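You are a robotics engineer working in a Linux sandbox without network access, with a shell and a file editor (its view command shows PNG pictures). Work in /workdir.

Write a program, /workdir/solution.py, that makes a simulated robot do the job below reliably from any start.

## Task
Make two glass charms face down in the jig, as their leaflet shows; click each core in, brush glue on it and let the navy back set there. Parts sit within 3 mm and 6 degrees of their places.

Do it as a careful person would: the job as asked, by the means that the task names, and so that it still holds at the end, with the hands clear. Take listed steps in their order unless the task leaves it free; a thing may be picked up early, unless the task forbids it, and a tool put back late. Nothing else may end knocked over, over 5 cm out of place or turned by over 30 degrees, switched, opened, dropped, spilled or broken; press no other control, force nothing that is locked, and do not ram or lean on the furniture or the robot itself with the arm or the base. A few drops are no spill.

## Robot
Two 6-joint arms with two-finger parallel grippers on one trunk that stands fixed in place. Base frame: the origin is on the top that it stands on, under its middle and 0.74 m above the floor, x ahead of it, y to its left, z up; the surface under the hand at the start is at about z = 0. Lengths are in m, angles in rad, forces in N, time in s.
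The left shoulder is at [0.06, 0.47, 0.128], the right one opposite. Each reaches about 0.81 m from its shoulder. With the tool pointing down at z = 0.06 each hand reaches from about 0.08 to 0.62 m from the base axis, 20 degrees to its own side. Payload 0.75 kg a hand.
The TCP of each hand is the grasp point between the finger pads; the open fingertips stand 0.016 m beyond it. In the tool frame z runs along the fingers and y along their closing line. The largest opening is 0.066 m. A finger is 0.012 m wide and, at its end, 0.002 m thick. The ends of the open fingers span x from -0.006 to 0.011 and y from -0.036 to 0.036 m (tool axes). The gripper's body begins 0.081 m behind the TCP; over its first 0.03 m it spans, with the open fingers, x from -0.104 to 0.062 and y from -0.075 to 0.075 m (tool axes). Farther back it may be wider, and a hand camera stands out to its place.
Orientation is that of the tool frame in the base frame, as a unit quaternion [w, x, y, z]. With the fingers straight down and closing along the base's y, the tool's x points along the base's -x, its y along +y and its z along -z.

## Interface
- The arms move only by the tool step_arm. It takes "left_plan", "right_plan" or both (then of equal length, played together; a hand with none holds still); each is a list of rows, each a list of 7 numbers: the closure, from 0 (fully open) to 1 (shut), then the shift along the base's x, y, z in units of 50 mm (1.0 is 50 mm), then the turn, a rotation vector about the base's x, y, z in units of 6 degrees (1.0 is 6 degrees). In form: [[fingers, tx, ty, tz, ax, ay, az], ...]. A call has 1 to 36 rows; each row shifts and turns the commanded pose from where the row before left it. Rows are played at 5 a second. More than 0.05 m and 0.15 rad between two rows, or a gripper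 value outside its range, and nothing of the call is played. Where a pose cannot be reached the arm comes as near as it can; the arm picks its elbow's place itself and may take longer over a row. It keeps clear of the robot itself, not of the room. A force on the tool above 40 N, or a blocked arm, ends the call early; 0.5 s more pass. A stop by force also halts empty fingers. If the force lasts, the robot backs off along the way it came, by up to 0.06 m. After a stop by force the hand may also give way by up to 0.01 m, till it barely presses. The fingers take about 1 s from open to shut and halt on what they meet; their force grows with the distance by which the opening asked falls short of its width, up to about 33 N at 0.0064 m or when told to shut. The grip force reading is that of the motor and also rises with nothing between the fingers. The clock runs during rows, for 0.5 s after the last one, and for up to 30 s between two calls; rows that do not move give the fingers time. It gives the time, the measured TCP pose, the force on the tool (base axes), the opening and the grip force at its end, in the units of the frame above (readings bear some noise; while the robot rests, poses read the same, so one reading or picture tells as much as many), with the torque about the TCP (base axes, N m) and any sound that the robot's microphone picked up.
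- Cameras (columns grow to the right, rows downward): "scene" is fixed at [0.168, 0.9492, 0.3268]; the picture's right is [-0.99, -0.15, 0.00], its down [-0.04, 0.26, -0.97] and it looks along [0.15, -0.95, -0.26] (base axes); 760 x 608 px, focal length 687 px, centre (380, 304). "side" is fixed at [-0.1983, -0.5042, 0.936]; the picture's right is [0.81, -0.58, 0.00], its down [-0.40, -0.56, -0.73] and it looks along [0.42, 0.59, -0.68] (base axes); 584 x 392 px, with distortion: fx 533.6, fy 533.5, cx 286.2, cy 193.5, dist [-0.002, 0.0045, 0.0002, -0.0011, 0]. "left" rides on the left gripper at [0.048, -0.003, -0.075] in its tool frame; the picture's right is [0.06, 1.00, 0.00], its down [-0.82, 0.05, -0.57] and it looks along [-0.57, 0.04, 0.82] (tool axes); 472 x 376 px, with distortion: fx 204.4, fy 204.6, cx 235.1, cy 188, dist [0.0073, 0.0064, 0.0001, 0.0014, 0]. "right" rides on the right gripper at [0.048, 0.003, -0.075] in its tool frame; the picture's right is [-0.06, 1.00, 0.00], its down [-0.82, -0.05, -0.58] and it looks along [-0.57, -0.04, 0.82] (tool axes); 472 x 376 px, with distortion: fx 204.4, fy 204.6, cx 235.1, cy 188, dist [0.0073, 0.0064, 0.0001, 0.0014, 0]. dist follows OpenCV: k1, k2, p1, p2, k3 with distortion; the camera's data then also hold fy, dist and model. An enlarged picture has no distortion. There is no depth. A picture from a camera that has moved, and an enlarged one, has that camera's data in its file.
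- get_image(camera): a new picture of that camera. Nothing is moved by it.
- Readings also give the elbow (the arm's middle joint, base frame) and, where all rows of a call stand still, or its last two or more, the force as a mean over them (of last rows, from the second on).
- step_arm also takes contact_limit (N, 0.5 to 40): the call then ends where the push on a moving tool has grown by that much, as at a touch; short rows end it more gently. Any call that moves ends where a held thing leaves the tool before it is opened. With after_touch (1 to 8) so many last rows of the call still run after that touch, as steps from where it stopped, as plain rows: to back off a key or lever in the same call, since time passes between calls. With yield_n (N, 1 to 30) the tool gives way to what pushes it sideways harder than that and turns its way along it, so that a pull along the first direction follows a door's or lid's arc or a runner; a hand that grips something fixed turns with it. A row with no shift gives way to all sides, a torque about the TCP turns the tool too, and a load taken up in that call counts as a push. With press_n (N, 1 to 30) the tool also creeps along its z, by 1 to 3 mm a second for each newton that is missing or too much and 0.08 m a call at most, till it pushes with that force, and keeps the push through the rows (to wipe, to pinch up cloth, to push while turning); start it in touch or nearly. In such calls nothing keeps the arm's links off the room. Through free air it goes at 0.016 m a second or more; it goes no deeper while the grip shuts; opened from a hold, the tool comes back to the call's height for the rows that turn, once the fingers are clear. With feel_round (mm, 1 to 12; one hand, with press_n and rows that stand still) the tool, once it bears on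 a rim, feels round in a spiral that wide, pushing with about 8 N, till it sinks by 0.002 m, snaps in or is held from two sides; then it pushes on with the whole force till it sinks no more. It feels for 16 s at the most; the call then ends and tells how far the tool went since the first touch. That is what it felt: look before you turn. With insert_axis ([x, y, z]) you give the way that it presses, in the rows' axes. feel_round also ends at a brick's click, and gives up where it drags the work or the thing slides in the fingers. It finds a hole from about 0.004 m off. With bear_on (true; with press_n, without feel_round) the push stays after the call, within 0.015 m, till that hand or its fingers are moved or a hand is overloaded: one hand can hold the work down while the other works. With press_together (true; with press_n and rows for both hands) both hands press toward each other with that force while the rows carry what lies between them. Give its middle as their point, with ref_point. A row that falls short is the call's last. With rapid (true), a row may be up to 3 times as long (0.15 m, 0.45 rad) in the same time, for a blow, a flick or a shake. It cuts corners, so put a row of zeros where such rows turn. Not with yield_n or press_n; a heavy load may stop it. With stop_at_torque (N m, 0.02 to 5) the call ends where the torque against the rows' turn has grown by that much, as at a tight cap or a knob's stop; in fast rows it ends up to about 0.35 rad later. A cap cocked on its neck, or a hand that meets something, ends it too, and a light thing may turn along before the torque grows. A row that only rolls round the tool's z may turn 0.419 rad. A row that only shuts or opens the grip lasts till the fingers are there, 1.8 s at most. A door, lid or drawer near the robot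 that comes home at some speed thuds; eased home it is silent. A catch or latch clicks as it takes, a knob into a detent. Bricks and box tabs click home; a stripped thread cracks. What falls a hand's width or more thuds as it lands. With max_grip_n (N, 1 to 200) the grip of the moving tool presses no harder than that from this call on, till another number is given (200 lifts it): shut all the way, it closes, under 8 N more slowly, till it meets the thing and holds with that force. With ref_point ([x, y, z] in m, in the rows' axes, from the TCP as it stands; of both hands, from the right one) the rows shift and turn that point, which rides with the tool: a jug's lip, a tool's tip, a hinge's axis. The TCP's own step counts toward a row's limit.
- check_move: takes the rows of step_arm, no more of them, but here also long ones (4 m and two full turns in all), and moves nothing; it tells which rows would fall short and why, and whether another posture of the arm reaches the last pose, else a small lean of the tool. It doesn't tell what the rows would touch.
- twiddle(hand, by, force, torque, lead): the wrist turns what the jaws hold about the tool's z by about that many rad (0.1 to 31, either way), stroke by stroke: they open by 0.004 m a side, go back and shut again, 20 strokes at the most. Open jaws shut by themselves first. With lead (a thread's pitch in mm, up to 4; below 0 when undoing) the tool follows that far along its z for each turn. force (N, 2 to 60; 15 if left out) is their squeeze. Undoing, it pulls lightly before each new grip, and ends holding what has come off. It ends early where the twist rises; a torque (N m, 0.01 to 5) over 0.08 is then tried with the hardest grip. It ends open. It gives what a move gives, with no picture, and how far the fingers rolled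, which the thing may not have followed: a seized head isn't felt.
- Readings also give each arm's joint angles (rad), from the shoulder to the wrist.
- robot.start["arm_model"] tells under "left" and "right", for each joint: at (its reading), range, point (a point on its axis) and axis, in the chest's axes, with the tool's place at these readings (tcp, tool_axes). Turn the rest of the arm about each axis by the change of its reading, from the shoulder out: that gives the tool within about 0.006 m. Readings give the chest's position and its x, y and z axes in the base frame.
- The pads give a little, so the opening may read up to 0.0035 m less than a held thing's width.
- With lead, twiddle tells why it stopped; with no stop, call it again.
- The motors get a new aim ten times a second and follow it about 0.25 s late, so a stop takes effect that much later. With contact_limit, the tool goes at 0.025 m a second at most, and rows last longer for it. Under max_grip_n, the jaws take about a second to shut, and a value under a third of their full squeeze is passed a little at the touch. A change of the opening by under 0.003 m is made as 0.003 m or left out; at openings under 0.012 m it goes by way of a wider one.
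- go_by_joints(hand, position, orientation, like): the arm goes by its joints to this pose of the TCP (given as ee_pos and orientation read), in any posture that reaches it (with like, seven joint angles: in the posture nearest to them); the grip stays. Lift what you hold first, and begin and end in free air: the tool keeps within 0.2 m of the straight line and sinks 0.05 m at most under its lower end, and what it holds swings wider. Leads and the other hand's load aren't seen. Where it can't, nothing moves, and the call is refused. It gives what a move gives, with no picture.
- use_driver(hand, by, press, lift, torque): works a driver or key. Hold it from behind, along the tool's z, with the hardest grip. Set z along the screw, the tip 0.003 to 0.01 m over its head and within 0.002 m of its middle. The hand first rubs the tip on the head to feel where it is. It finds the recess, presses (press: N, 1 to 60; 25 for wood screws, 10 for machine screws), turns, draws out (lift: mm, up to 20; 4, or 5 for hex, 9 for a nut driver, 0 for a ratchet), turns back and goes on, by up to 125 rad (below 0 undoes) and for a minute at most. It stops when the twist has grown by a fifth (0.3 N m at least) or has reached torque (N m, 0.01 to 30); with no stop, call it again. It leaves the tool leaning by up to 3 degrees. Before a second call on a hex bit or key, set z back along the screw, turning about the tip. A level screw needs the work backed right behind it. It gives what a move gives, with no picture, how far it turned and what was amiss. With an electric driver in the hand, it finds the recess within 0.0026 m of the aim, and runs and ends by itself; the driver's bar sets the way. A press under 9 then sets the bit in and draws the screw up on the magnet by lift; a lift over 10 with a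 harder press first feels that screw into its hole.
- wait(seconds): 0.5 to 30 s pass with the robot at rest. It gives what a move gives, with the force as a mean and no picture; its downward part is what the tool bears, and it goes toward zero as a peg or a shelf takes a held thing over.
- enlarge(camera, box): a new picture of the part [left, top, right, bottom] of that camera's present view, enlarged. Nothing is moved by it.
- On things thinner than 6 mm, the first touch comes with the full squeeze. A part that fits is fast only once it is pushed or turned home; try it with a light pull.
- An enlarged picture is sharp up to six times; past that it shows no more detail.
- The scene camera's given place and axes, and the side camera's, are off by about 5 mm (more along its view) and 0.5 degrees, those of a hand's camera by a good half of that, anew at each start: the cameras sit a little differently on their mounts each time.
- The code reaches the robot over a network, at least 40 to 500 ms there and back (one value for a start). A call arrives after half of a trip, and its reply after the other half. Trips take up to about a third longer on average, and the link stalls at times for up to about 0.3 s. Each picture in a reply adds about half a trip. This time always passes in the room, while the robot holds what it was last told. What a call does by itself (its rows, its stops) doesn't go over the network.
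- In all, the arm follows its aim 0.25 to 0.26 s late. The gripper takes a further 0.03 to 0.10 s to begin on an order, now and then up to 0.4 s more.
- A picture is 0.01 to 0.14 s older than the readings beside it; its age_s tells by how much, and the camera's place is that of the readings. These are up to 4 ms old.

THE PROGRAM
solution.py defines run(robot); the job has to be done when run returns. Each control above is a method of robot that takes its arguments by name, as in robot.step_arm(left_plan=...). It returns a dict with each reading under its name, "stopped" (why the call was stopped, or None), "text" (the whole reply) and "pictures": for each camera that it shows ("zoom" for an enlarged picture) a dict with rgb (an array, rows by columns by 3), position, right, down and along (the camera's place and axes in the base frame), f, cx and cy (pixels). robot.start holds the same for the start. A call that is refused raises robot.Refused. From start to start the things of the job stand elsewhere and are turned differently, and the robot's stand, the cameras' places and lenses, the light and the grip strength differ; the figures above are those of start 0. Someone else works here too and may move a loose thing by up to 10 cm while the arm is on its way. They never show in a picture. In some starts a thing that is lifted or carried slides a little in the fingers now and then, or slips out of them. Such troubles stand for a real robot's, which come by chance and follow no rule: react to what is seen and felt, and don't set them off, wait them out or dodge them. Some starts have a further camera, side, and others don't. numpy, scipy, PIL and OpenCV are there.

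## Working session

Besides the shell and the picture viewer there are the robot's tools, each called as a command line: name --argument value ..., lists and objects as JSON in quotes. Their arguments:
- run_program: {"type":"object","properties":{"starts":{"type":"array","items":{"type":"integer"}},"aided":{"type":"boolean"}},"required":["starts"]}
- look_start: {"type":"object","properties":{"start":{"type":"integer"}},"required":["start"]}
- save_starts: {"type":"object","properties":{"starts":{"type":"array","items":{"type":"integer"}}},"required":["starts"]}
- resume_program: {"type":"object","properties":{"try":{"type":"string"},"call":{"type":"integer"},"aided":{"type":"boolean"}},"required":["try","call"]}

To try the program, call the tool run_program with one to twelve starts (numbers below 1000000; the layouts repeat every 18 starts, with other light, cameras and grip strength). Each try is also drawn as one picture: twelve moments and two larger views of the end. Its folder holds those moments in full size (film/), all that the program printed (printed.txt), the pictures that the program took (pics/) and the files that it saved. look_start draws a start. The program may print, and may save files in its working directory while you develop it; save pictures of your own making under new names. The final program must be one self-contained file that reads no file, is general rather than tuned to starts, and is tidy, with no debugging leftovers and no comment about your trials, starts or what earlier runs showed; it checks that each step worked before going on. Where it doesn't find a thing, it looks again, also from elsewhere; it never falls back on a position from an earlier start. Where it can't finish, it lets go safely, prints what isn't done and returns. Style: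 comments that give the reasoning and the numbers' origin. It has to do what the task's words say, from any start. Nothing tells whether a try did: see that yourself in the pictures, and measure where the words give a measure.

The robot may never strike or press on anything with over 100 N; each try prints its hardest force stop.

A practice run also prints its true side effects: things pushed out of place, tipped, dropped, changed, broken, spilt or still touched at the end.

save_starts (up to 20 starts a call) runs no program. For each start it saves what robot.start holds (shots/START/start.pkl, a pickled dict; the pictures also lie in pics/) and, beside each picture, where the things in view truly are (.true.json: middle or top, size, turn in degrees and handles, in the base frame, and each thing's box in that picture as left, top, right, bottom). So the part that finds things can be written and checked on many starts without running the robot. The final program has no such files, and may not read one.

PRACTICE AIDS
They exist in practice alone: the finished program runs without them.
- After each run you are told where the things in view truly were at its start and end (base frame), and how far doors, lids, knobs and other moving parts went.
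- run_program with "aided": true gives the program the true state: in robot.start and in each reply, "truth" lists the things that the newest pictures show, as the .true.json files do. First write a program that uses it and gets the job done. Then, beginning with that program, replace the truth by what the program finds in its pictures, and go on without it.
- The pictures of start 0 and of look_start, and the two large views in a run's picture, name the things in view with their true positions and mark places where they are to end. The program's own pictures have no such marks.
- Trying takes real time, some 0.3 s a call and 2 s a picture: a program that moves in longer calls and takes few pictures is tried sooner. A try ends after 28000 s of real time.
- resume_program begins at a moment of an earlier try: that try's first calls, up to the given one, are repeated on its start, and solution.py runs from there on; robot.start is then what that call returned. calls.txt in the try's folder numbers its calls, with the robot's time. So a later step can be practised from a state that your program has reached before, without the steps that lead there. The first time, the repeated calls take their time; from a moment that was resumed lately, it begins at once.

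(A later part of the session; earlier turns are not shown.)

```bash
cd /workdir && cat src/70*.py
```

```text
# ---------------------------------------------------------------- the job

# The glue takes for some 5 minutes. Laying a back and pressing it down can use up 90 s of them.
GLUE_WET = 210


class Grasp:
    """How a part is taken: the tool's pose in the part's frame, and the opening to come with.

    The pads' lowest corner reaches `depth` below the part's top.
    """
    FLAT = 18 * DEG     # a disc's rim is cut in 20 flats, with a corner on its x axis

    def __init__(self, part, yaw, lean, depth, gap):
        # Squeezed across two corners a disc would twist by up to 9 degrees, so the pads go on the nearest flats.
        if part is not BEZEL:
            yaw = (np.floor(yaw / self.FLAT) + 0.5) * self.FLAT
        R, over = pointing(yaw, lean), max(depth - part.height / 2, min(depth, 2 * MM) / 2)
        self.point, self.gap = grip_point(lean, over), gap
        self.tool = Pose(R, (part.height - depth + over) * Z - R @ self.point)


class Job(Bench):
    """The leaflet's steps."""

    def __init__(self, robot):
        super().__init__(robot)
        self.taken_at = None      # the hand's pose when it took what it holds
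        self.let_go_at = None     # where the last part left the fingers
        self.sample = None        # a view of the sample charm and its picture's pose, if they were needed
        self.flaws = []           # what went wrong for good, but doesn't hinder the other steps
        self.glued_at = None      # the time at which the last coat of glue was begun
        self.swing = 0            # how far the preferred heading of the hand is turned (degrees)

    def steps(self):
        """Each step is done for both charms before the next; only the glue can't wait for that."""
        steps = [("finding the things", self.prepare)]
        for part, side in product((BEZEL, GLASS, PICTURE, CORE), SIDES):
            steps.append((f"laying the {SIDE_NAMES[side]} {part.name}", self.add, part, side))
            if part is CORE:
                steps.append((f"clicking the {SIDE_NAMES[side]} core in", self.click, side))
        steps += [(f"gluing the {SIDE_NAMES[side]} back on", self.glue_back_on, side) for side in SIDES]
        return steps + [("letting the glue set", self.let_set)]

    def carry_out(self):
        steps = self.steps()
        try:
            while steps:
                self.persist(*steps[0][1:])
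                steps.pop(0)
                note("state", self)  # dev
            print(f"Not done: {'; '.join(self.flaws)}." if self.flaws else "Done: both charms are made.")
        except Trouble as trouble:
            print(f"Not done, because {trouble}: {', '.join(step[0] for step in steps)}.")
            self.give_up()

    def give_up(self):
        """Puts what is held back where it came from, and gets the hand out of the way."""
        arm = self.arm
        try:
            if self.brush:
                self.persist(self.return_brush)
            elif self.held:
                self.hover(self.taken_at.shifted(HOVER * Z))
                arm.come_down(self.taken_at.p + 1 * MM * Z - arm.hand.p)
        except Trouble as trouble:
            print(f"What is held can't be put back: {trouble}.")
        for move in (lambda: arm.open(min(arm.gap + 8 * MM, arm.OPEN), 1), lambda: arm.rise(0.1)):
            try:
                move()
            except Trouble as trouble:
                print(f"On leaving, {trouble}.")

    def persist(self, step, *arguments):
        """Does a step; after a trouble it finds its bearings again and starts the step anew."""
        trouble = None
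        # Each further attempt prefers another heading, so that it doesn't fail in the same way.
        for self.swing in (0, 0, 35, -35, 0, 60, -60, 0, 20):
            try:
                if trouble:
                    self.recover(trouble)
                return step(*arguments)
            except Lost:
                raise
            except Trouble as error:
                trouble = error
                print(f"Trouble: {trouble}.")
                # The thinnest thing that it holds, the brush, is 16 mm thick.
                if isinstance(trouble, Dropped) or self.arm.gap < 10 * MM:
                    self.brush = None
                    if self.held:
                        self.note_release()
                note("trouble", self)  # dev
        raise Lost(trouble)

    def note_release(self):
        """What has left the fingers near its nest counts as laid till a look shows otherwise."""
        (part, side), held = self.held
        pose, self.held = self.arm.hand @ held, None
        self.let_go_at = flat(*pose.p[:2], 0, pose.yaw)
        if np.linalg.norm((pose.p - self.nest(side).p)[:2]) < 0.07:
            self.stacks[side].append(part)
            self.unsure.discard((part, side))
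        else:
            self.lying[part, side] = self.let_go_at

    def recover(self, trouble):
        if not (self.held or self.brush) and self.arm.closure == 1:
            self.arm.open(min(self.arm.gap + 8 * MM, self.arm.OPEN), 1)
        if self.arm.hand.p[2] < 0.07:
            self.arm.rise(HOVER)
        if isinstance(trouble, Missing):
            self.find_boards_again()

    # -------- taking a part

    def choose(self, part, side, pose):
        """The easiest grasp that works both where the part lies and over its nest, or None."""
        there, rim = self.obstacles(but=(part, side)), pose @ part.points + 2 * MM * Z
        # A fallen disc may touch a stand, but it mustn't lie under a part that it would lift along.
        if clearance(there if part is BEZEL else self.loose(but=(part, side)), rim) < 0.5 * MM:
            return None
        # The fingers come down aslant, and a touch is enough to tip a disc off its stand.
        here = self.obstacles(but=(part, side), spare=6)
        depths, spare_height = [part.height / 2 + 2 * MM], 0
        if part is BEZEL:
            here.append(Block(pose @ flat(31 * MM, 0, 0), (5, 0), 7, 8))    # its tab
            depths = [5 * MM, 3.5 * MM]
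        elif part not in CARDS:
            # It is thick enough to be pinched off a bare top, with the fingertips nearly touching that.
            depths, spare_height = depths + [0.75 * part.height], 1.5 * MM
        width, nest = 2 * part.radius, self.nest(side)
        for elbow in (0.9, 0.7):
            for level_depth in depths:
                for yaw, lean in self.orientations(nest.p, self.swing):
                    # Leaning pads end in a corner, off which a thin disc would roll.
                    depth = level_depth + 4 * MM * abs(np.sin(lean)) * (part is not BEZEL)
                    place = nest.shifted((2 * MM if part is BEZEL else BEZEL_HEIGHT + 1 * MM + depth - part.height) * Z)
                    grasp = Grasp(part, yaw - nest.yaw, lean, depth, width + 7 * MM)
                    pick = pose.shifted(spare_height * Z) @ grasp.tool
                    if (self.possible(pick, grasp.gap, here, 1.5 * MM, elbow)
                            and self.possible(place @ grasp.tool, width + 6 * MM, there, 0.7 * MM, elbow)):
                        # Where there is room, the fingers come with a wider opening.
                        grasp.gap += 6 * MM * self.possible(pick, grasp.gap + 6 * MM, here, 1.5 * MM, elbow)
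                        return grasp
        return None

    def fingertip_pose(self, places, obstacles, margin, gap=0):
        """An orientation in which the fingertips can get to all these places, or None."""
        for yaw, lean in self.orientations(places[0]):
            R = pointing(yaw, lean)
            tip = grip_point(lean, 0) if lean else FINGERTIPS
            if all(self.possible(Pose(R, place - R @ tip), gap, obstacles, margin) for place in places):
                return R, tip
        return None

    def pulls(self, side):
        """Ways to draw a bezel to a free place, the roomiest and shortest first: the fingertips' places and its end."""
        pose, fixtures, obstacles = self.lying[BEZEL, side], self.fixtures(), self.obstacles(but=(BEZEL, side))
        start, ring, found = self.ground(pose.p), BEZEL_RADIUS * spokes(24), []
        for distance, direction, beside in product(np.arange(25, 101, 15) * MM, spokes(32), (0, -5 * MM, 5 * MM)):
            line = start + beside * np.cross(Z, direction)
            end = flat(*(line + distance * direction), pose.yaw)
            # The round bezel slides off what it only grazes. It has to end on the same level.
            swept = np.linspace(start + 5 * MM * direction, end.p, 8)[:, None] + ring + 10 * MM * Z
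            graze = max(1 * MM - clearance(fixtures, swept), 0)
            if graze > 4 * MM or max(clearance(fixtures, point) for point in end @ (0.6 * ring[::3])) > 1 * MM:
                continue
            # The fingers cross the bezel's hole before they meet its wall, at half its height.
            way = np.linspace(line, end.p + 14 * MM * direction, int(distance / (7 * MM)) + 3) + 4 * MM * Z
            # Its tab swings on the way, and nothing may be lifted along with it afterwards.
            room = clearance(obstacles, end @ (BEZEL.points * [1, 1, 0] + 12 * MM * Z))
            tight = max(12 * MM - room, 0) + max(15 * MM - clearance(obstacles, way + 11 * MM * Z), 0)
            if clearance(obstacles, end @ (BEZEL.points * [1.1, 1.1, 0.5] + 4 * MM * Z)) > 2 * MM:
                found.append((distance + 2 * abs(beside) + 10 * graze + 10 * tight, way, end))
        return [pull[1:] for pull in sorted(found, key=lambda pull: pull[0])]

    def pull_clear(self, side):
        """Draws a bezel that can't be taken where it lies to a free place, with the shut fingertips inside it."""
        arm, obstacles = self.arm, self.obstacles(but=(BEZEL, side))
        for way, end in self.pulls(side):
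            tool = self.fingertip_pose(way, obstacles, 3.5 * MM) or self.fingertip_pose(way, obstacles, 1.5 * MM)
            if tool and self.choose(BEZEL, side, end):
                break
        else:
            raise Lost(f"the {SIDE_NAMES[side]} bezel can't be reached")
        (R, tip), direction = tool, unit(way[-1] - way[0])
        print("  pull", way[0] * 1e3, way[-1] * 1e3, "lean", round(180 - Pose(R).slant / DEG), "yaw", round(np.arctan2(-R[0, 1], R[1, 1]) / DEG))  # dev
        arm.shut(10)
        self.hover(Pose(R, way[0] + HOVER * Z - R @ tip))
        arm.settle(tip, way[0], np.array([1.5, 1.5, 1]) * MM)
        self.unsure.add((BEZEL, side))
        arm.depart(way[1] - arm.hand @ tip)
        print("   at", (arm.hand @ tip - way[1]) * 1e3)  # dev
        # Short legs, each from where the last one truly ended, keep the fingertips off the ground.
        for place in way[2:]:
            arm.shift((place - arm.hand @ tip, 3))
            print("   at", (arm.hand @ tip - place) * 1e3)  # dev
        self.lying[BEZEL, side] = end.shifted((arm.hand @ tip - way[-1]) * [1, 1, 0])
        arm.shift((-8 * MM * direction, 2))
        arm.rise(HOVER)
        self.find_boards_again()     # a board is easily drawn along

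    def slide(self, start, way, obstacles=None, gap=18 * MM):
        """Sets the fingertips lightly on a disc's top and leads it through these shifts.

        Set apart by a gap, they keep it from turning. They keep their orientation too, so a
        long way may have to be cut short. Returns the shift that was made.
        """
        arm, start, obstacles = self.arm, start + 3 * MM * Z, obstacles or self.obstacles()
        while not (tool := self.fingertip_pose([start, *(start + way)], obstacles, 1 * MM, gap)
                   or self.fingertip_pose([start, *(start + way)], obstacles, 1 * MM)):
            way = way[:len(way) * 3 // 4]
            if len(way) == 0:
                raise Lost("there is no room to slide a disc")
        R, tip = tool
        arm.open(gap, 5)
        self.hover(Pose(R, start + 20 * MM * Z - R @ tip))
        arm.settle(tip, start, np.ones(3) * 1.2 * MM)
        arm.shift((np.zeros(3), 14), press_n=3)
        first, ordered = arm.hand, np.zeros(3)
        print("  slide from", (arm.hand @ tip - start) * 1e3, "by", way[-1] * 1e3)  # dev
        # The joints first give by some millimetres, so it goes on till the readings show the move.
        for by, share in [(by, 1) for by in way[:-1]] + [(way[-1], 0.8)] * 8:
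            left = (by - (arm.hand @ tip - first @ tip)) * [1, 1, 0]
            if left @ unit(by) > 0.7 * MM or np.linalg.norm(left) > 2 * MM:
                twist = turn_between(arm.hand.R, first.R)[2]
                shares = np.linspace(0, share, 5 + int(np.linalg.norm(left) / 0.01 + abs(twist) / 0.1))
                arm.play([flat(*(s * left), s * twist) for s in shares], press_n=3)
                ordered += share * left
                print("   slid", (arm.hand @ tip - first @ tip - by) * 1e3, round(turn_between(first.R, arm.hand.R)[2] / DEG, 1))  # dev
        moved = (arm.hand @ tip - first @ tip) * [1, 1, 0]
        # What the joints gave is taken back, or the hand would spring on as it lifts.
        arm.shift((moved - ordered, 4), press_n=3)
        print("   back by", (moved - ordered) * 1e3, "now", (arm.hand @ tip - first @ tip - moved) * 1e3)  # dev
        arm.rise(HOVER)
        return moved

    def draw_off(self, disc, side):
        """Draws a leaning disc off what it leans on, or back onto the board whose edge it has tipped over."""
        pose, obstacles = self.lying[disc, side], self.obstacles(but=(disc, side))
        downhill = unit(pose.R[:, 2] * [1, 1, 0])
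        high, low = (self.ground(pose.p + sense * disc.radius * downhill)[2] for sense in (-1, 1))
        top, rim = pose.p + (disc.height + 2 * MM) * Z, disc.radius * spokes(24) + 2 * MM * Z
        self.unsure.add((disc, side))
        if high > low:
            raised = top + 12 * MM * (np.sin(pose.slant) * Z - downhill)
            moved = self.slide(raised, np.array([-25 * MM * downhill]), obstacles, gap=0)
        else:
            ways = [turn(angle * DEG * Z) @ downhill * length * MM
                    for angle, length in ((0, 18), (45, 25), (-45, 25), (90, 40), (-90, 40))]
            by = next((by for by in ways if clearance(obstacles, self.ground(pose.p + by) + rim) > 0), ways[0])
            moved = self.slide(top + 5 * MM * downhill, np.array([by]), obstacles)
        self.lying[disc, side] = pose.shifted(moved)

    def draw_free(self, disc, side):
        """Slides a level disc that is hemmed in to a near and roomy place on the same top."""
        key, ways = (disc, side), []
        pose, fixtures, obstacles = self.lying[key], self.fixtures(), self.obstacles(but=key)
        foot = pose.p - disc.dome * (key not in self.flipped) * Z
        rim, level = foot + disc.radius * spokes(24), self.ground(foot)[2]
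        touch = min(clearance(fixtures, rim), 0)
        for distance, direction in product(np.arange(6, 77, 10) * MM, spokes(24)):
            by = distance * direction
            # The round disc slides off what it only grazes.
            graze = touch - clearance(fixtures, np.linspace(0, by, 12)[:, None] + rim)
< truncated lines 269-565 >
...dle = self.held[1].p
        if part is BEZEL:
            # It is centred just over the pins and then lowered between them.
            arm.settle(middle, place.p + 6.5 * MM * Z, np.array([0.55, 0.55, 1]) * MM)
            arm.shift((-4 * MM * Z, 8))
        else:
            # The fingertips stay just over the bezel, whose mouth catches a disc within 1.1 mm.
            # The back lies on top and has more play; it should not swing about over the glue for long.
            within = {GLASS: 0.35, BACK: 0.8}.get(part, 0.45)
            under = -((finger_points(arm.gap) - middle) @ arm.hand.R[2]).min()
            arm.settle(middle, place.p + (BEZEL_HEIGHT + 1.8 * MM + max(under, 0)) * Z,
                       np.array([within, within, 1]) * MM)
        note("lay", place.p - arm.hand @ middle)  # dev
        arm.open(2 * part.radius + 7 * MM, 1)
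        self.note_release()
        arm.rise(HOVER)

    def take_back(self, part, side, why):
        """Counts a part that was taken to be in place as a loose one again."""
        self.stacks[side].pop()
        self.lying[part, side] = self.let_go_at
        self.unsure.add((part, side))
        raise Trouble(f"the {SIDE_NAMES[side]} {part.name} {why}")

    def inspect_bezel(self, side):
        nest = self.nest(side)
        view = self.look_at(nest.p + 5 * MM * Z, 0.09)
        fit = Fit([view], BEZEL.outline, nest, spread(1.5, 1, 3))
        note("fits", fit)  # dev
        pose = self.find_turn(BEZEL, [view], fit.pose)
        note("inspect", "bezel", side, fit.pose.R, fit.pose.p, wrap((pose or nest).yaw - nest.yaw), fit.support)  # dev
        print("   bezel at", (nest.inverse() @ fit.pose.p) * 1e3, round(fit.pose.slant / DEG))  # dev
        # Resting on a pin it would slant by 8 degrees.
        if fit.support < 0.65 or pose is None or pose.slant > 4.5 * DEG or np.linalg.norm(pose.p - nest.p) > 3 * MM:
            self.take_back(BEZEL, side, "isn't down between the pins")
        if abs(wrap(pose.yaw - nest.yaw)) > 3.5 * DEG:
            self.take_back(BEZEL, side, "lies askew")

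    def straighten(self, side, pose):
        """Turns a bezel between its pins, with all that lies in it."""
        arm, grasp = self.arm, self.choose(BEZEL, side, pose)
        if grasp is None:
            raise Lost(f"the {SIDE_NAMES[side]} bezel can't be turned")
        self.hover((pose @ grasp.tool).shifted(HOVER * Z))
        arm.open(grasp.gap, 1)
        arm.settle(grasp.point, pose @ grasp.tool @ grasp.point, np.array([1, 1, 0.6]) * MM)
        arm.shut(BEZEL.force)
        twist = wrap(self.jig.yaw - pose.yaw)
        arm.play([pose @ flat(0, 0, 0, angle) @ pose.inverse() @ arm.hand for angle in np.linspace(0, twist, 6)])
        arm.open(grasp.gap, 1)
        arm.rise(HOVER)

    def draw_in(self, disc, pose, off):
        """Draws a disc that hangs on the bezel's rim on against the far wall, so that it drops in."""
        outward = unit(off)
        way = np.array([-off - 3.2 * MM * outward])
        if disc is GLASS:
            # Its low edge is caught in the bezel's hole; pressing on the raised edge levers that out.
            raised = pose.p + (disc.radius * np.cos(pose.slant) - 1 * MM) * outward
            # One picture can make its slant seem 10 degrees less than it is.
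            self.slide(raised + (disc.height + disc.radius * np.sin(pose.slant + 15 * DEG)) * Z, way, gap=0)
        else:
            self.slide(pose @ (disc.height * Z) + 2.5 * MM * outward * (pose.slant > 2 * DEG), way)

    def inspect_disc(self, disc, side):
        """Looks whether a disc lies level in the bezel's middle, and the bezel still straight; returns its pose."""
        view = self.look_at(self.nest(side).p + 5 * MM * Z, 0.09)
        bezel = self.sight_nest(view, side)
        pose = fit_in_bezel(view, disc, bezel)
        pose = pose and self.find_turn(disc, [view], pose)
        if pose is None:
            self.take_back(disc, side, "isn't in the bezel")
        off, twist = (pose.p - bezel.p) * [1, 1, 0], abs(wrap(bezel.yaw - pose.yaw))
        note("inspect", disc.name, side, bezel.R, bezel.p, twist * (disc is BACK), 0)  # dev
        print("   disc at", off * 1e3, round(pose.slant / DEG))  # dev
        if disc is BACK:
            # The glue holds it at once, so it can only be measured against the task's limits.
            if np.linalg.norm(off) > 3 * MM or twist > 6 * DEG:
                self.flaws.append(f"the {SIDE_NAMES[side]} back has stuck {np.linalg.norm(off) / MM:.1f} mm "
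                                  f"and {twist / DEG:.0f} degrees off its place")
        elif pose.slant > 2 * DEG or np.linalg.norm(off) > 1.5 * MM:     # the bezel leaves 1.1 mm of play
            self.draw_in(disc, pose, off)
            raise Trouble(f"the {SIDE_NAMES[side]} {disc.name} didn't lie right")
        # What falls on a bezel or is slid over it can turn it.
        tab = self.find_turn(BEZEL, [view], bezel, 25)
        print("   tab", tab and round(wrap(tab.yaw - bezel.yaw) / DEG))  # dev
        if tab and abs(wrap(tab.yaw - bezel.yaw)) > 4.5 * DEG:
            self.straighten(side, tab)
            raise Trouble(f"the {SIDE_NAMES[side]} bezel lay askew")
        return pose

    def add(self, part, side):
        if part not in self.stacks[side]:
            if self.held and (part, side) in self.flipped:
                self.put_on_stand()
            if not self.held:
                self.fetch_right_side_up(part, side)
            if part in CARDS:
                self.set_upright(part, side)
            if part is BACK and self.arm.reply["time"] > self.glued_at + GLUE_WET:
                self.put_on_stand()
                raise Dried(f"the glue on the {SIDE_NAMES[side]} core has stood too long")
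            self.lay(part, side)
        return self.inspect_bezel(side) if part is BEZEL else self.inspect_disc(part, side)

    def press(self, top, forces):
        """Presses on a place with the shut fingers, harder and harder; tells whether it ended with a snap."""
        arm = self.arm
        R, tip = self.fingertip_pose([top + 2 * MM * Z], self.obstacles(), 1 * MM)
        arm.shut(30)
        self.hover(Pose(R, top + 20 * MM * Z - R @ tip))
        arm.settle(tip, top + 2 * MM * Z, np.ones(3) * 1.5 * MM)
        snaps = arm.snaps
        for force in forces:
            arm.shift((np.zeros(3), 5), press_n=force)
            if arm.snaps > snaps:
                break
        print("  press", force, (arm.hand @ tip - top) * 1e3, arm.reply["time"] - (self.glued_at or 0))  # dev
        arm.shift((50 * MM * Z, 4))
        return arm.snaps > snaps

    def click(self, side):
        if not self.press(self.nest(side) @ ((CORE.seat + CORE.height) * Z), (5, 10, 18, 24, 30)):
            raise Trouble(f"the {SIDE_NAMES[side]} core didn't click")

    # -------- the glue

    def sight_holder(self, width):
        guess = self.boards[-1] @ BRUSH_ON_BOARD
        view = self.arm.look(guess @ (55 * MM * Z), width)
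        holder = Fit([view], holder_outline, guess, spread(2.5, 0.5, 0.2))
        print("  holder", (holder.pose.p - guess.p) * 1e3, round(holder.support, 2))  # dev
        if holder.support < 0.55:
            note("fits", holder)  # dev
            raise Missing("the brush's holder isn't where it was")
        return view, holder.pose

    def sight_standing_brush(self):
        view, holder = self.sight_holder(0.135)
        brush = Fit([view], standing_brush_outline, holder, spread(0.7, 0.3, 2))
        note("fits", brush)  # dev
        print("  standing", round(brush.support, 2), round(brush.pose.slant / DEG))  # dev
        if brush.support < 0.55:
            raise Trouble("the brush isn't in its holder")
        return brush.pose

    def pen_hold(self, holder):
        """The brush is held like a pen, at 30 degrees to the fingers, so that the camera sees its tip.

        For a far holder the fingers lean more, till the arm can draw the brush out with its elbow well bent.
        """
        for lean in np.arange(30, 66, 5) * DEG:
            R = pointing(self.arm.outward(holder.p), lean)
            if all(self.arm.angles(Pose(R, holder @ ((BRUSH_GRIP + lift) * Z)), 0.7) is not None for lift in (0, 0.07)):
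                return R
        raise Lost("the brush is out of reach")

    def take_brush(self):
        arm, holder = self.arm, self.boards[-1] @ BRUSH_ON_BOARD
        R = self.pen_hold(holder)
        print("  brush lean", round(180 - Pose(R).slant / DEG))  # dev
        point, ahead = np.array([3, 0, 4]) * MM, unit(R[:, 2] * [1, 1, 0])
        arm.open(50 * MM, 2)
        self.hover(Pose(R, holder @ (95 * MM * Z) - R @ point - 40 * MM * ahead))
        brush = self.sight_standing_brush()
        arm.shift((40 * MM * ahead, 4))
        arm.settle(point, brush @ (BRUSH_GRIP * Z), np.ones(3) * 1.5 * MM)
        arm.shut(20)
        if not -3 * MM < arm.gap - 2 * BRUSH_RADIUS < 1 * MM:
            raise Trouble("the fingers didn't close on the brush")
        self.brush, self.taken_at = arm.hand.inverse() @ brush, arm.hand
        self.brush.p[1] = 0
        arm.rise(50 * MM)

    def fit_brush(self, view):
        """Finds the held brush in a picture: it can slide along itself and rock between the pads."""
        hand, grip = self.arm.hand, Pose(p=BRUSH_GRIP * Z)
        guess = hand @ self.brush @ grip
        along = guess.R[:, 2]
        across = unit(np.cross(hand.R[:, 1], along))
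        axes = np.stack([across, np.cross(along, across), along], 1)
        for slide, rock in ((1.5, 2), (5, 8)):
            fit = Fit([view], lambda eye: held_brush_outline(grip @ eye).placed(grip.inverse()), guess,
                      np.array([0.3 * slide * MM, 0.15 * MM, slide * MM, 0.3 * DEG, rock * DEG, 1e-6]), axes)
            if fit.support > 0.7:
                break
        new = hand.inverse() @ fit.pose @ grip.inverse()
        print("  brush tip moved", (new @ (BRUSH_TIP * Z) - self.brush @ (BRUSH_TIP * Z)) * 1e3, round(fit.support, 2))  # dev
        note("fits", fit)  # dev
        if fit.support < 0.5:
            raise Trouble("the brush isn't seen between the fingers")
        self.brush = new

    def glue(self, side, coat):
        """Three strokes across the core, well inside its edge; the glue shows as white on gold.

        A further coat also goes beside the dry one.
        """
        if self.brush is None:
            self.take_brush()
        arm, core = self.arm, self.nest(side) @ (BACK.seat * Z)
        heading = arm.outward(core)
        away, sideways, _ = turn(Z * heading).T
        R = pointing(heading, 27 * DEG)     # with more lean the wrist would be nearly straight here
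        above = Pose(R, core + 22 * MM * Z - R @ (self.brush @ (BRUSH_TIP * Z)))
        self.hover(above)
        before = arm.look(core + 18 * MM * Z, 0.11)
        self.fit_brush(before)
        tip, core = self.brush @ (BRUSH_TIP * Z), self.sight_nest(before, side) @ (BACK.seat * Z)
        # Sideways strokes take the first joint only, so the tip keeps its height.
        self.glued_at = arm.reply["time"]
        for offset, length in [(7.5, 13), (0, 19), (-7.5, 13)] + [(13.5, 6), (-13.5, 6)] * (coat > 0):
            # The glue takes from 3 mm away, so it begins before the stroke does, and the tip is
            # brought into line well above.
            start = core + (offset * away + (length / 2 - 2) * sideways) * MM
            arm.settle(tip, start + 13 * MM * Z, np.array([2.5, 2.5, 3]) * MM)
            arm.settle(tip, start + 1 * MM * Z, np.array([2, 2, 1]) * MM)
            arm.shift((-length * MM * sideways, 10))
            note("stroke", arm.hand @ tip - core)  # dev
            arm.rise(15 * MM)
        self.hover(above)
        after = arm.look(core + 18 * MM * Z, 0.11)
        note("pic")  # dev
        face = core + np.sqrt(np.linspace(0.02, 1, 30))[:, None, None] * 15 * MM * spokes(60)
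        paler = tones_at(before, face)[0][..., 2] - tones_at(after, face)[0][..., 2] > 0.15
        print("  glued", round(paler.mean(), 2))  # dev
        if paler.mean() < 0.05 and coat == 0:
            raise Trouble(f"no glue is seen on the {SIDE_NAMES[side]} core")

    def return_brush(self):
        arm, holder = self.arm, self.boards[-1] @ BRUSH_ON_BOARD
        if self.brush:
            R = self.pen_hold(holder)
            for _ in range(3):
                upright = np.cross(R @ self.brush.R[:, 2], Z)
                R = turn(upright) @ R
                self.hover(Pose(R, holder @ ((HOLDER_TOP + 12 * MM) * Z) - R @ (self.brush @ (BRUSH_TIP * Z))))
                view, holder = self.sight_holder(0.14)
                self.fit_brush(view)
                if (arm.hand @ self.brush).slant < 4 * DEG:
                    break
            # The thin end goes in freely; the handle's shoulder has 1.4 mm of play in the hole.
            shoulder = self.brush @ (40 * MM * Z)
            miss = arm.settle(shoulder, holder @ ((HOLDER_TOP + 4 * MM) * Z), np.array([0.8, 0.8, 2]) * MM)
            arm.shift(((miss[2] - 7 * MM) * Z, 10))
            arm.open(50 * MM, 1)
            self.brush = None
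            arm.shift((20 * MM * Z - 45 * MM * unit(arm.hand.R[:, 2] * [1, 1, 0]), 5))
        self.sight_standing_brush()

    def press_back(self, side, back, coat):
        """The glue can hold the back a hair too high. Beads that aren't pressed flat show through its print."""
        for force in (6, 14):
            self.press(np.r_[back.p[:2], NEST_TOP + BACK.seat + BACK.height], (3, force))
            view = self.look_at(self.nest(side).p + 5 * MM * Z, 0.09)
            pose = fit_in_bezel(view, BACK, self.sight_nest(view, side))
            if pose is None or BACK not in self.prints:
                continue
            _, correlation = find_print(view, BACK, pose, self.prints[BACK], 180)
            print("  pressed", round(correlation, 2))  # dev
            # A clean print scores over 0.9, and one with a whole coat of beads, such as a dry one, 0.5 to 0.75.
            if correlation > (0.4 if coat else 0.8):
                return
        self.flaws.append(f"the {SIDE_NAMES[side]} back isn't seen to lie flat on its glue")

    def glue_back_on(self, side):
        """If the back is held up till the glue may be dry, it waits on a stand for a new coat."""
        for coat in range(3):
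            self.persist(self.glue, side, coat)
            self.persist(self.return_brush)
            try:
                return self.persist(self.press_back, side, self.persist(self.add, BACK, side), coat)
            except Dried as trouble:
                print(f"Trouble: {trouble}.")
        raise Lost("the glue keeps drying")

    def let_set(self):
        """The hand goes well clear, and the glue gets 90 s; it holds firmly after some 20 s."""
        self.go(Pose(pointing(0, 0), self.jig.p + [-0.05, 0.05, 0.2]))
        for _ in range(3):
            self.robot.wait(seconds=30)
```

```bash
cd /workdir && sed -n 268,566p src/70_job.py
```

```text
            graze = touch - clearance(fixtures, np.linspace(0, by, 12)[:, None] + rim)
            if graze < 3 * MM and all(self.ground(point)[2] == level for point in foot + by + 8 * MM * spokes(4)):
                room = clearance(obstacles, rim + by + 12 * MM * Z)
                ways.append((distance + 10 * graze + 4 * max(12 * MM - room, 0), by))
        for _, by in sorted(ways, key=lambda way: way[0])[:30]:
            if self.choose(disc, side, pose.shifted(by)):
                break
        else:
            raise Lost(f"the {SIDE_NAMES[side]} {disc.name} can't be taken where it lies")
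        self.unsure.add(key)
        self.lying[key] = pose.shifted(self.slide(foot + (disc.height + disc.dome) * Z, np.array([by]), obstacles))

    def sight(self, part, side, tool, width=0.08, doubt=spread(2.5, 0.7, 0.7)):
        """Hovers over the tool's pose for a part and looks where the part lies exactly."""
        guess = self.lying[part, side]
        if self.arm.closure:
            self.arm.open(rows=2)
        self.hover(tool.shifted(HOVER * Z))
        view = self.arm.look(guess.p, width)
        fit = Fit([view], self.looks(part, side).outline, guess, doubt)
        note("fits", fit)  # dev
        print(part.name, side, (fit.pose.p - guess.p) * 1e3, round(fit.support, 2), "yaw", round(np.arctan2(-tool.R[0, 1], tool.R[1, 1]) / DEG), "lean", round(-np.arcsin(tool.R[2, 0]) / DEG))  # dev
        self.unsure.add((part, side))
        if fit.support < 0.68:
            raise Trouble(f"the {SIDE_NAMES[side]} {part.name} isn't where it was")
        self.lying[part, side] = self.rested(part, fit.pose, view)
        return view, self.lying[part, side]

    def grip(self, part, side, narrower=0):
        """Shuts the fingers on a part and lifts it. The pads give by about 1 mm."""
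        arm = self.arm
        arm.shut(part.force)
        if not -3 * MM - narrower < arm.gap - 2 * part.radius < 1 * MM:
            raise Trouble(f"the fingers didn't close on the {part.name}")
        held = arm.hand.inverse() @ self.lying.pop((part, side))
        held.p[1] = 0       # the fingers centre it
        self.held, self.taken_at = ((part, side), held), arm.hand
        arm.rise(HOVER)

    def make_room(self, part, side):
        """Finds a part and moves it till it can be taken. Returns the grasp, or None for a card on a bare top."""
        for _ in range(5):
            if (part, side) in self.unsure:
                self.search(part, side)
            pose = self.lying[part, side]
            grasp = self.choose(part, side, pose)
            # A bezel or a card can be drawn far only over a board or over the table.
            low = clearance(self.fixed()[1:], pose.p * [1, 1, 0] + 5 * MM * Z) > 0
            if grasp or part in CARDS and low and pose.slant <= 8 * DEG:
                return grasp
            if part is not BEZEL:
                (self.draw_off if pose.slant > 8 * DEG else self.draw_free)(part, side)
            elif low:
                self.pull_clear(side)
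        raise Lost(f"the {SIDE_NAMES[side]} {part.name} can't be taken where it lies")

    def fetch(self, part, side):
        grasp = self.make_room(part, side)
        if grasp is None:
            return self.fetch_over_edge(part, side)
        view, pose = self.sight(part, side, self.lying[part, side] @ grasp.tool)
        if part in (CORE, BACK) and part not in self.prints and (part, side) not in self.flipped:
            self.prints[part] = read_print(view, part, pose)
        self.arm.open(grasp.gap, 1)
        self.arm.settle(grasp.point, pose @ grasp.tool @ grasp.point, np.array([1, 1, 0.6]) * MM)
        note("pick", pose @ grasp.tool @ grasp.point - self.arm.hand @ grasp.point)  # dev
        self.grip(part, side)

    def fetch_over_edge(self, part, side):
        """A card can't be pinched off a bare top, so it is slid part way over the top's edge.

        With its middle 3.6 mm inside, the fingers pass just outside the edge and hold it some
        5 mm beside its widest place. From 7 mm on they would squeeze it out, and under 2 mm
        inside it tips off the table's rounded edge.
        """
        arm, key = self.arm, (part, side)
        pose, gap, inside = self.lying[key], 2 * part.radius + 9 * MM, 3.6 * MM
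        start = self.ground(pose.p)
        pinch = Pose(pointing(np.pi, 0), np.array([-6.8, 0, -3]) * MM) @ Pose(p=-FINGERTIPS)
        ledges, obstacles = self.find_ledges(start), self.obstacles(but=key)
        # On a board it passes under the other discs; on the table it may have to shove a board aside.
        firm = self.fixtures() if start[2] else self.fixed()
        beside_fingers = obstacles if start[2] else firm + self.holder()
        too_near = Block(flat(*arm.chain.points[0][:2], 0), (0, 0), arm.NEAREST / MM - 8, 10)
        routes = Routes(start, part.radius, firm + [too_near], obstacles)
        ledges = [ledge for ledge in ledges if self.possible(ledge @ pinch, gap, obstacles, 0.3 * MM, 0.6)]
        if not ledges:
            raise Lost(f"the {SIDE_NAMES[side]} {part.name} can't be taken where it lies")
        ledge = min(ledges, key=lambda ledge: routes.effort(ledge @ (15 * MM * X)))
        way = routes.way(ledge @ (15 * MM * X)) - start
        self.unsure.add(key)
        for attempt in range(6):
            # The fingertips press on the half that stays on the top.
            moved = self.slide(pose @ (part.height * Z) + 7 * MM * ledge.R[:, 0], way, beside_fingers)
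            self.lying[key] = flat(*(pose.p + moved)[:2], start[2], pose.yaw)
            if np.linalg.norm(moved - way[-1]) > 10 * MM:
                raise Missing(f"the {part.name} has only come part of the way to the edge")
            if attempt == 0 and not start[2]:
                self.find_boards_again()
            view, pose = self.sight(part, side, ledge @ Pose(p=10 * MM * X) @ pinch, 0.11, spread(5, 0.7, 0.3))
            beside_card = ledge @ Pose(p=(ledge.inverse() @ pose.p) * Y)
            edge = Fit([view], ledge_outline(BOARD_BORDER if start[2] else TABLE_BORDER), beside_card,
                       np.array([4 * MM, 1e-6, 1e-6, 1e-6, 1e-6, 1 * DEG]), ledge.R)
            note("fits", edge)  # dev
            if edge.support < 0.6:
                raise Missing("the edge isn't where it was")
            ledge = edge.pose
            way = np.array([ledge @ (inside * X) - pose.p]) * [1, 1, 0]
            print("  edge", (ledge.inverse() @ pose.p) * 1e3, round(edge.support, 2))  # dev
            if 0 < (ledge.inverse() @ pose.p)[0] < inside + 0.8 * MM:
                break
        else:
            raise Trouble(f"the {part.name} doesn't come to lie over the edge")
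        self.lying[key] = flat(*pose.p[:2], start[2], pose.yaw)
        arm.open(gap, 1)
        miss = arm.settle(FINGERTIPS, ledge @ pinch @ FINGERTIPS + 5 * MM * Z, np.array([0.55, 0.55, 1]) * MM)
        arm.shift(((miss[2] - 4.5 * MM) * Z, 8))
        note("pick", miss)  # dev
        self.grip(part, side, 3 * MM)

    # -------- turning it over, after a fall

    def bring(self, R, place):
        """Brings the held disc's middle down to a place; returns that middle in the tool frame."""
        (disc, _), held = self.held
        middle = held @ (disc.height / 2 * Z)
        self.hover(Pose(R, place + HOVER * Z - R @ middle))
        self.arm.settle(middle, place, np.ones(3) * 1.5 * MM)
        return middle

    def let_go(self):
        """Leaves the held disc where it is, to be looked at afresh."""
        key, held = self.held
        pose = self.arm.hand @ held
        self.arm.open(2 * key[0].radius + 7 * MM, 1)
        self.held, self.lying[key] = None, flat(*pose.p, pose.yaw)
        self.unsure.add(key)
        self.arm.rise(HOVER)

    def put_down(self, places):
        """Puts the held disc on the first of these places that it can; that presses it level between the pads."""
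        disc, obstacles, grip = self.held[0][0], self.obstacles(), self.held[1].inverse()
        for place in places:
            for yaw, _ in self.orientations(place):
                tool = flat(*place, yaw + np.pi - grip.yaw) @ grip
                if all(self.possible(tool.shifted(z * Z), 2 * disc.radius + 7 * MM, obstacles, MM) for z in (0, 0.014)):
                    self.bring(tool.R, place + 14 * MM * Z)
                    self.arm.shift((-12 * MM * Z, 10))
                    return self.let_go()
        raise Lost(f"the {disc.name} can't be put down")

    def put_on_stand(self):
        """Its own stand may be out of reach with this grip; then the nearest empty one will do."""
        own = self.stand(*self.held[0]).p
        empty = [top for top in self.stand_tops()
                 if all(np.linalg.norm(pose.p - top) > 35 * MM for pose in self.lying.values())]
        self.put_down(sorted(empty, key=lambda top: np.linalg.norm(top - own)))

    def turn_over(self, disc, side):
        """The table's edge swings the disc round between the pads: by 50 degrees from below, then from the side."""
        arm, (edge,) = self.arm, self.find_ledges(np.zeros(3))
        pose = self.lying[disc, side]
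        if np.linalg.norm(self.stand_tops() - pose.p, axis=1).min() > 8 * MM:
            self.fetch(disc, side)
            # Only on a flat top does a glass show which side is up.
            if disc is GLASS and (pose.slant > 8 * DEG or pose.p[2] - self.ground(pose.p)[2] > DOME_DOWN):
                return self.put_down([edge @ (inside * MM * X + disc.dome * Z) for inside in (60, 110)])
            # It only swings when it is held by the middle of the pads, and for that it has to lie on a stand.
            self.put_on_stand()
        self.fetch(disc, side)
        inward = edge.R[:, 0]
        self.bring(pointing(edge.yaw + np.pi, 0), edge @ (np.array([-12, 0, 10]) * MM))
        arm.shift((-15 * MM * Z, 10), (2 * MM * inward - 12 * MM * Z, 10))
        arm.shift((-15 * MM * inward, 3), (60 * MM * Z, 3))
        middle = self.bring(pointing(edge.yaw, 0), edge @ (np.array([-24, 0, 9]) * MM))
        arm.depart(6 * MM * inward)
        for ahead in range(-12, 43, 6):
            arm.shift((edge @ (np.array([ahead, 0, 9]) * MM) - arm.hand @ middle, 3))
        self.held = ((disc, side), arm.hand.inverse() @ flat(*arm.hand @ middle, 0))
        if disc is GLASS:
            return self.let_go()
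        arm.rise(HOVER)
        self.put_on_stand()

    def fetch_right_side_up(self, part, side):
        for _ in range(5):
            self.make_room(part, side)
            if self.spun and self.sample is None:
                face = self.boards[1] @ SAMPLE_ON_BOARD.shifted(SAMPLE_PICTURE * Z)
                self.sample = self.look_at(face.p, 0.08), face
                note("pic")  # dev
            if (part, side) not in self.flipped:
                return self.fetch(part, side)
            self.turn_over(part, side)
        raise Lost(f"the {SIDE_NAMES[side]} {part.name} stays upside down")

    def showing_poses(self):
        """Poses in which the scene camera sees a held disc's underside, the nearest to it first."""
        eye, obstacles, found = self.robot.start["pictures"]["scene"]["position"], self.obstacles(), []
        for place in sorted(SHOWING_PLACES, key=lambda place: np.linalg.norm(eye - place)):
            ray = unit(eye - place)
            poses = [Pose(pointing(np.arctan2(ray[1], ray[0]), np.arccos(-ray[2]) - aslant * DEG), place)
                     for aslant in (30, 40, 50)]
            found += [pose for pose in poses if self.possible(pose, self.arm.gap, obstacles, 20 * MM)][:1]
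        return found

    def read_picture(self):
        """Learns how the held picture is turned, by comparing its print with the sample's. Tells whether it could."""
        whole, (key, held) = self.robot.start["pictures"]["scene"], self.held
        for pose in self.showing_poses()[:3]:
            self.go(pose)
            face = self.arm.hand @ held @ Pose(turn(Y * np.pi))
            reply = self.robot.enlarge(camera="scene", box=box_around(whole, given_pose(whole), face.p, 0.15))
            note("pic")  # dev
            twist, correlation = find_likeness(SceneView(reply["pictures"]["zoom"], face), *self.sample)
            print("  shown", pose.p * 1e3, round(180 - pose.slant / DEG), round(twist / DEG), round(correlation, 2))  # dev
            # Against the sample under its glass, the right turn scores 0.5 or more, and a wrong one 0.3 at most.
            if correlation > 0.4:
                self.held = (key, held @ flat(0, 0, 0, -twist))
                return True
        return False

    def set_upright(self, card, side):
        """Makes sure that a held card can be laid the right way round.

        A picture's blank side doesn't tell how it has turned in a fall, so its print is looked at.
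        """
        spun = card is PICTURE and side in self.spun
        unknown = spun and not self.read_picture()
        tool = self.nest(side).shifted(15 * MM * Z) @ self.held[1].inverse()
        if not self.possible(tool, self.arm.gap, self.obstacles(), 0, 0.55):
            self.put_on_stand()
            raise Trouble(f"the {card.name} needs another grip")
        if spun:
            self.spun.discard(side)
        if unknown:
            self.flaws.append(f"the {SIDE_NAMES[side]} picture's turn couldn't be checked")

    # -------- laying it

    def fit_held(self, view):
        """Finds the held part in a picture. It can slide and rock between the pads, but not across them."""
        (part, _), held = self.held
        hand = self.arm.hand
        fit, wide = (Fit([view], part.outline, hand @ held, np.array(
            [slide * MM, 0.15 * MM, 0.7 * slide * MM, 0.3 * DEG, rock * DEG, 1e-6]), hand.R, part.contrast)
            for slide, rock in ((1.2, 2), (4, 10)))
        if wide.support > fit.support + 0.1:
            fit = wide
        note("held", ((hand.inverse() @ fit.pose).p - held.p), turn_between(held.R, hand.R.T @ fit.pose.R), fit.support)  # dev
        note("fits", fit)  # dev
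        if fit.support < 0.4:
            raise Trouble(f"the {part.name} isn't seen between the fingers")
        return fit

    def sight_nest(self, view, side):
        """Where a picture shows a nest, or the bezel on it. This takes out the arm's last errors."""
        jig = Fit([view], lambda eye: jig_outline(eye, not self.stacks[side]), self.jig, spread(0.8, 0.6, 0))
        if jig.support < 0.4:
            note("fits", jig)  # dev
            raise Trouble("the jig isn't seen clearly")
        nest = self.nest(side, jig.pose)
        if not self.stacks[side]:
            return nest
        bezel = Fit([view], rim_outline, nest, spread(0.6, 0, 0))
        note("nest", jig.pose.p - self.jig.p, jig.support, nest.inverse() @ bezel.pose.p, bezel.support)  # dev
        return bezel.pose

    def aim(self, part, side):
        """Hovers beside the nest, where one picture shows both it and the held part."""
        arm, nest, doubtful = self.arm, self.nest(side), []
        # Each further look has something else behind the part.
        for beside in np.array([0, 15, -15]) * MM:
            tool = nest @ self.held[1].inverse()
            ahead = unit(tool.R[:, 0] * [-1, -1, 0])
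            self.hover(tool.shifted(40 * MM * Z + 30 * MM * ahead + beside * np.cross(Z, ahead)))
            view = arm.look(nest @ (20 * MM * Z) + 12 * MM * ahead, 0.1)
            fit, place = self.fit_held(view), self.sight_nest(view, side)
            # What is seen through the glass can pass for its edge, so one poor fit isn't believed.
            if fit.support < (0.77 if part is GLASS else 0.65):
                doubtful.append(arm.hand.inverse() @ fit.pose)
                continue
            # A round thing can roll a little as the fingers close. A bezel's tab needs a wider picture.
            pose = self.find_turn(part, [arm.look(fit.pose.p, 0.1) if part is BEZEL else view], fit.pose, 20)
            if pose is None or arm.angles(nest @ pose.inverse() @ arm.hand) is None:
                pose = fit.pose
            if part is BEZEL: note("pic")  # dev
            if part in (BEZEL, BACK): print("  tab", round(wrap(pose.yaw - fit.pose.yaw) / DEG))  # dev
            self.held = ((part, side), arm.hand.inverse() @ pose)
            if np.linalg.norm(turn_between(pose.R, place.R)) < 3 * DEG:
                break
        if len(doubtful) == 3:
            self.held = ((part, side), Pose(self.held[1].R, np.median([pose.p for pose in doubtful], 0)))
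        return place

    def lay(self, part, side):
        arm, place = self.arm, self.aim(part, side)
        middle = self.held[1].p
        if part is BEZEL:
```

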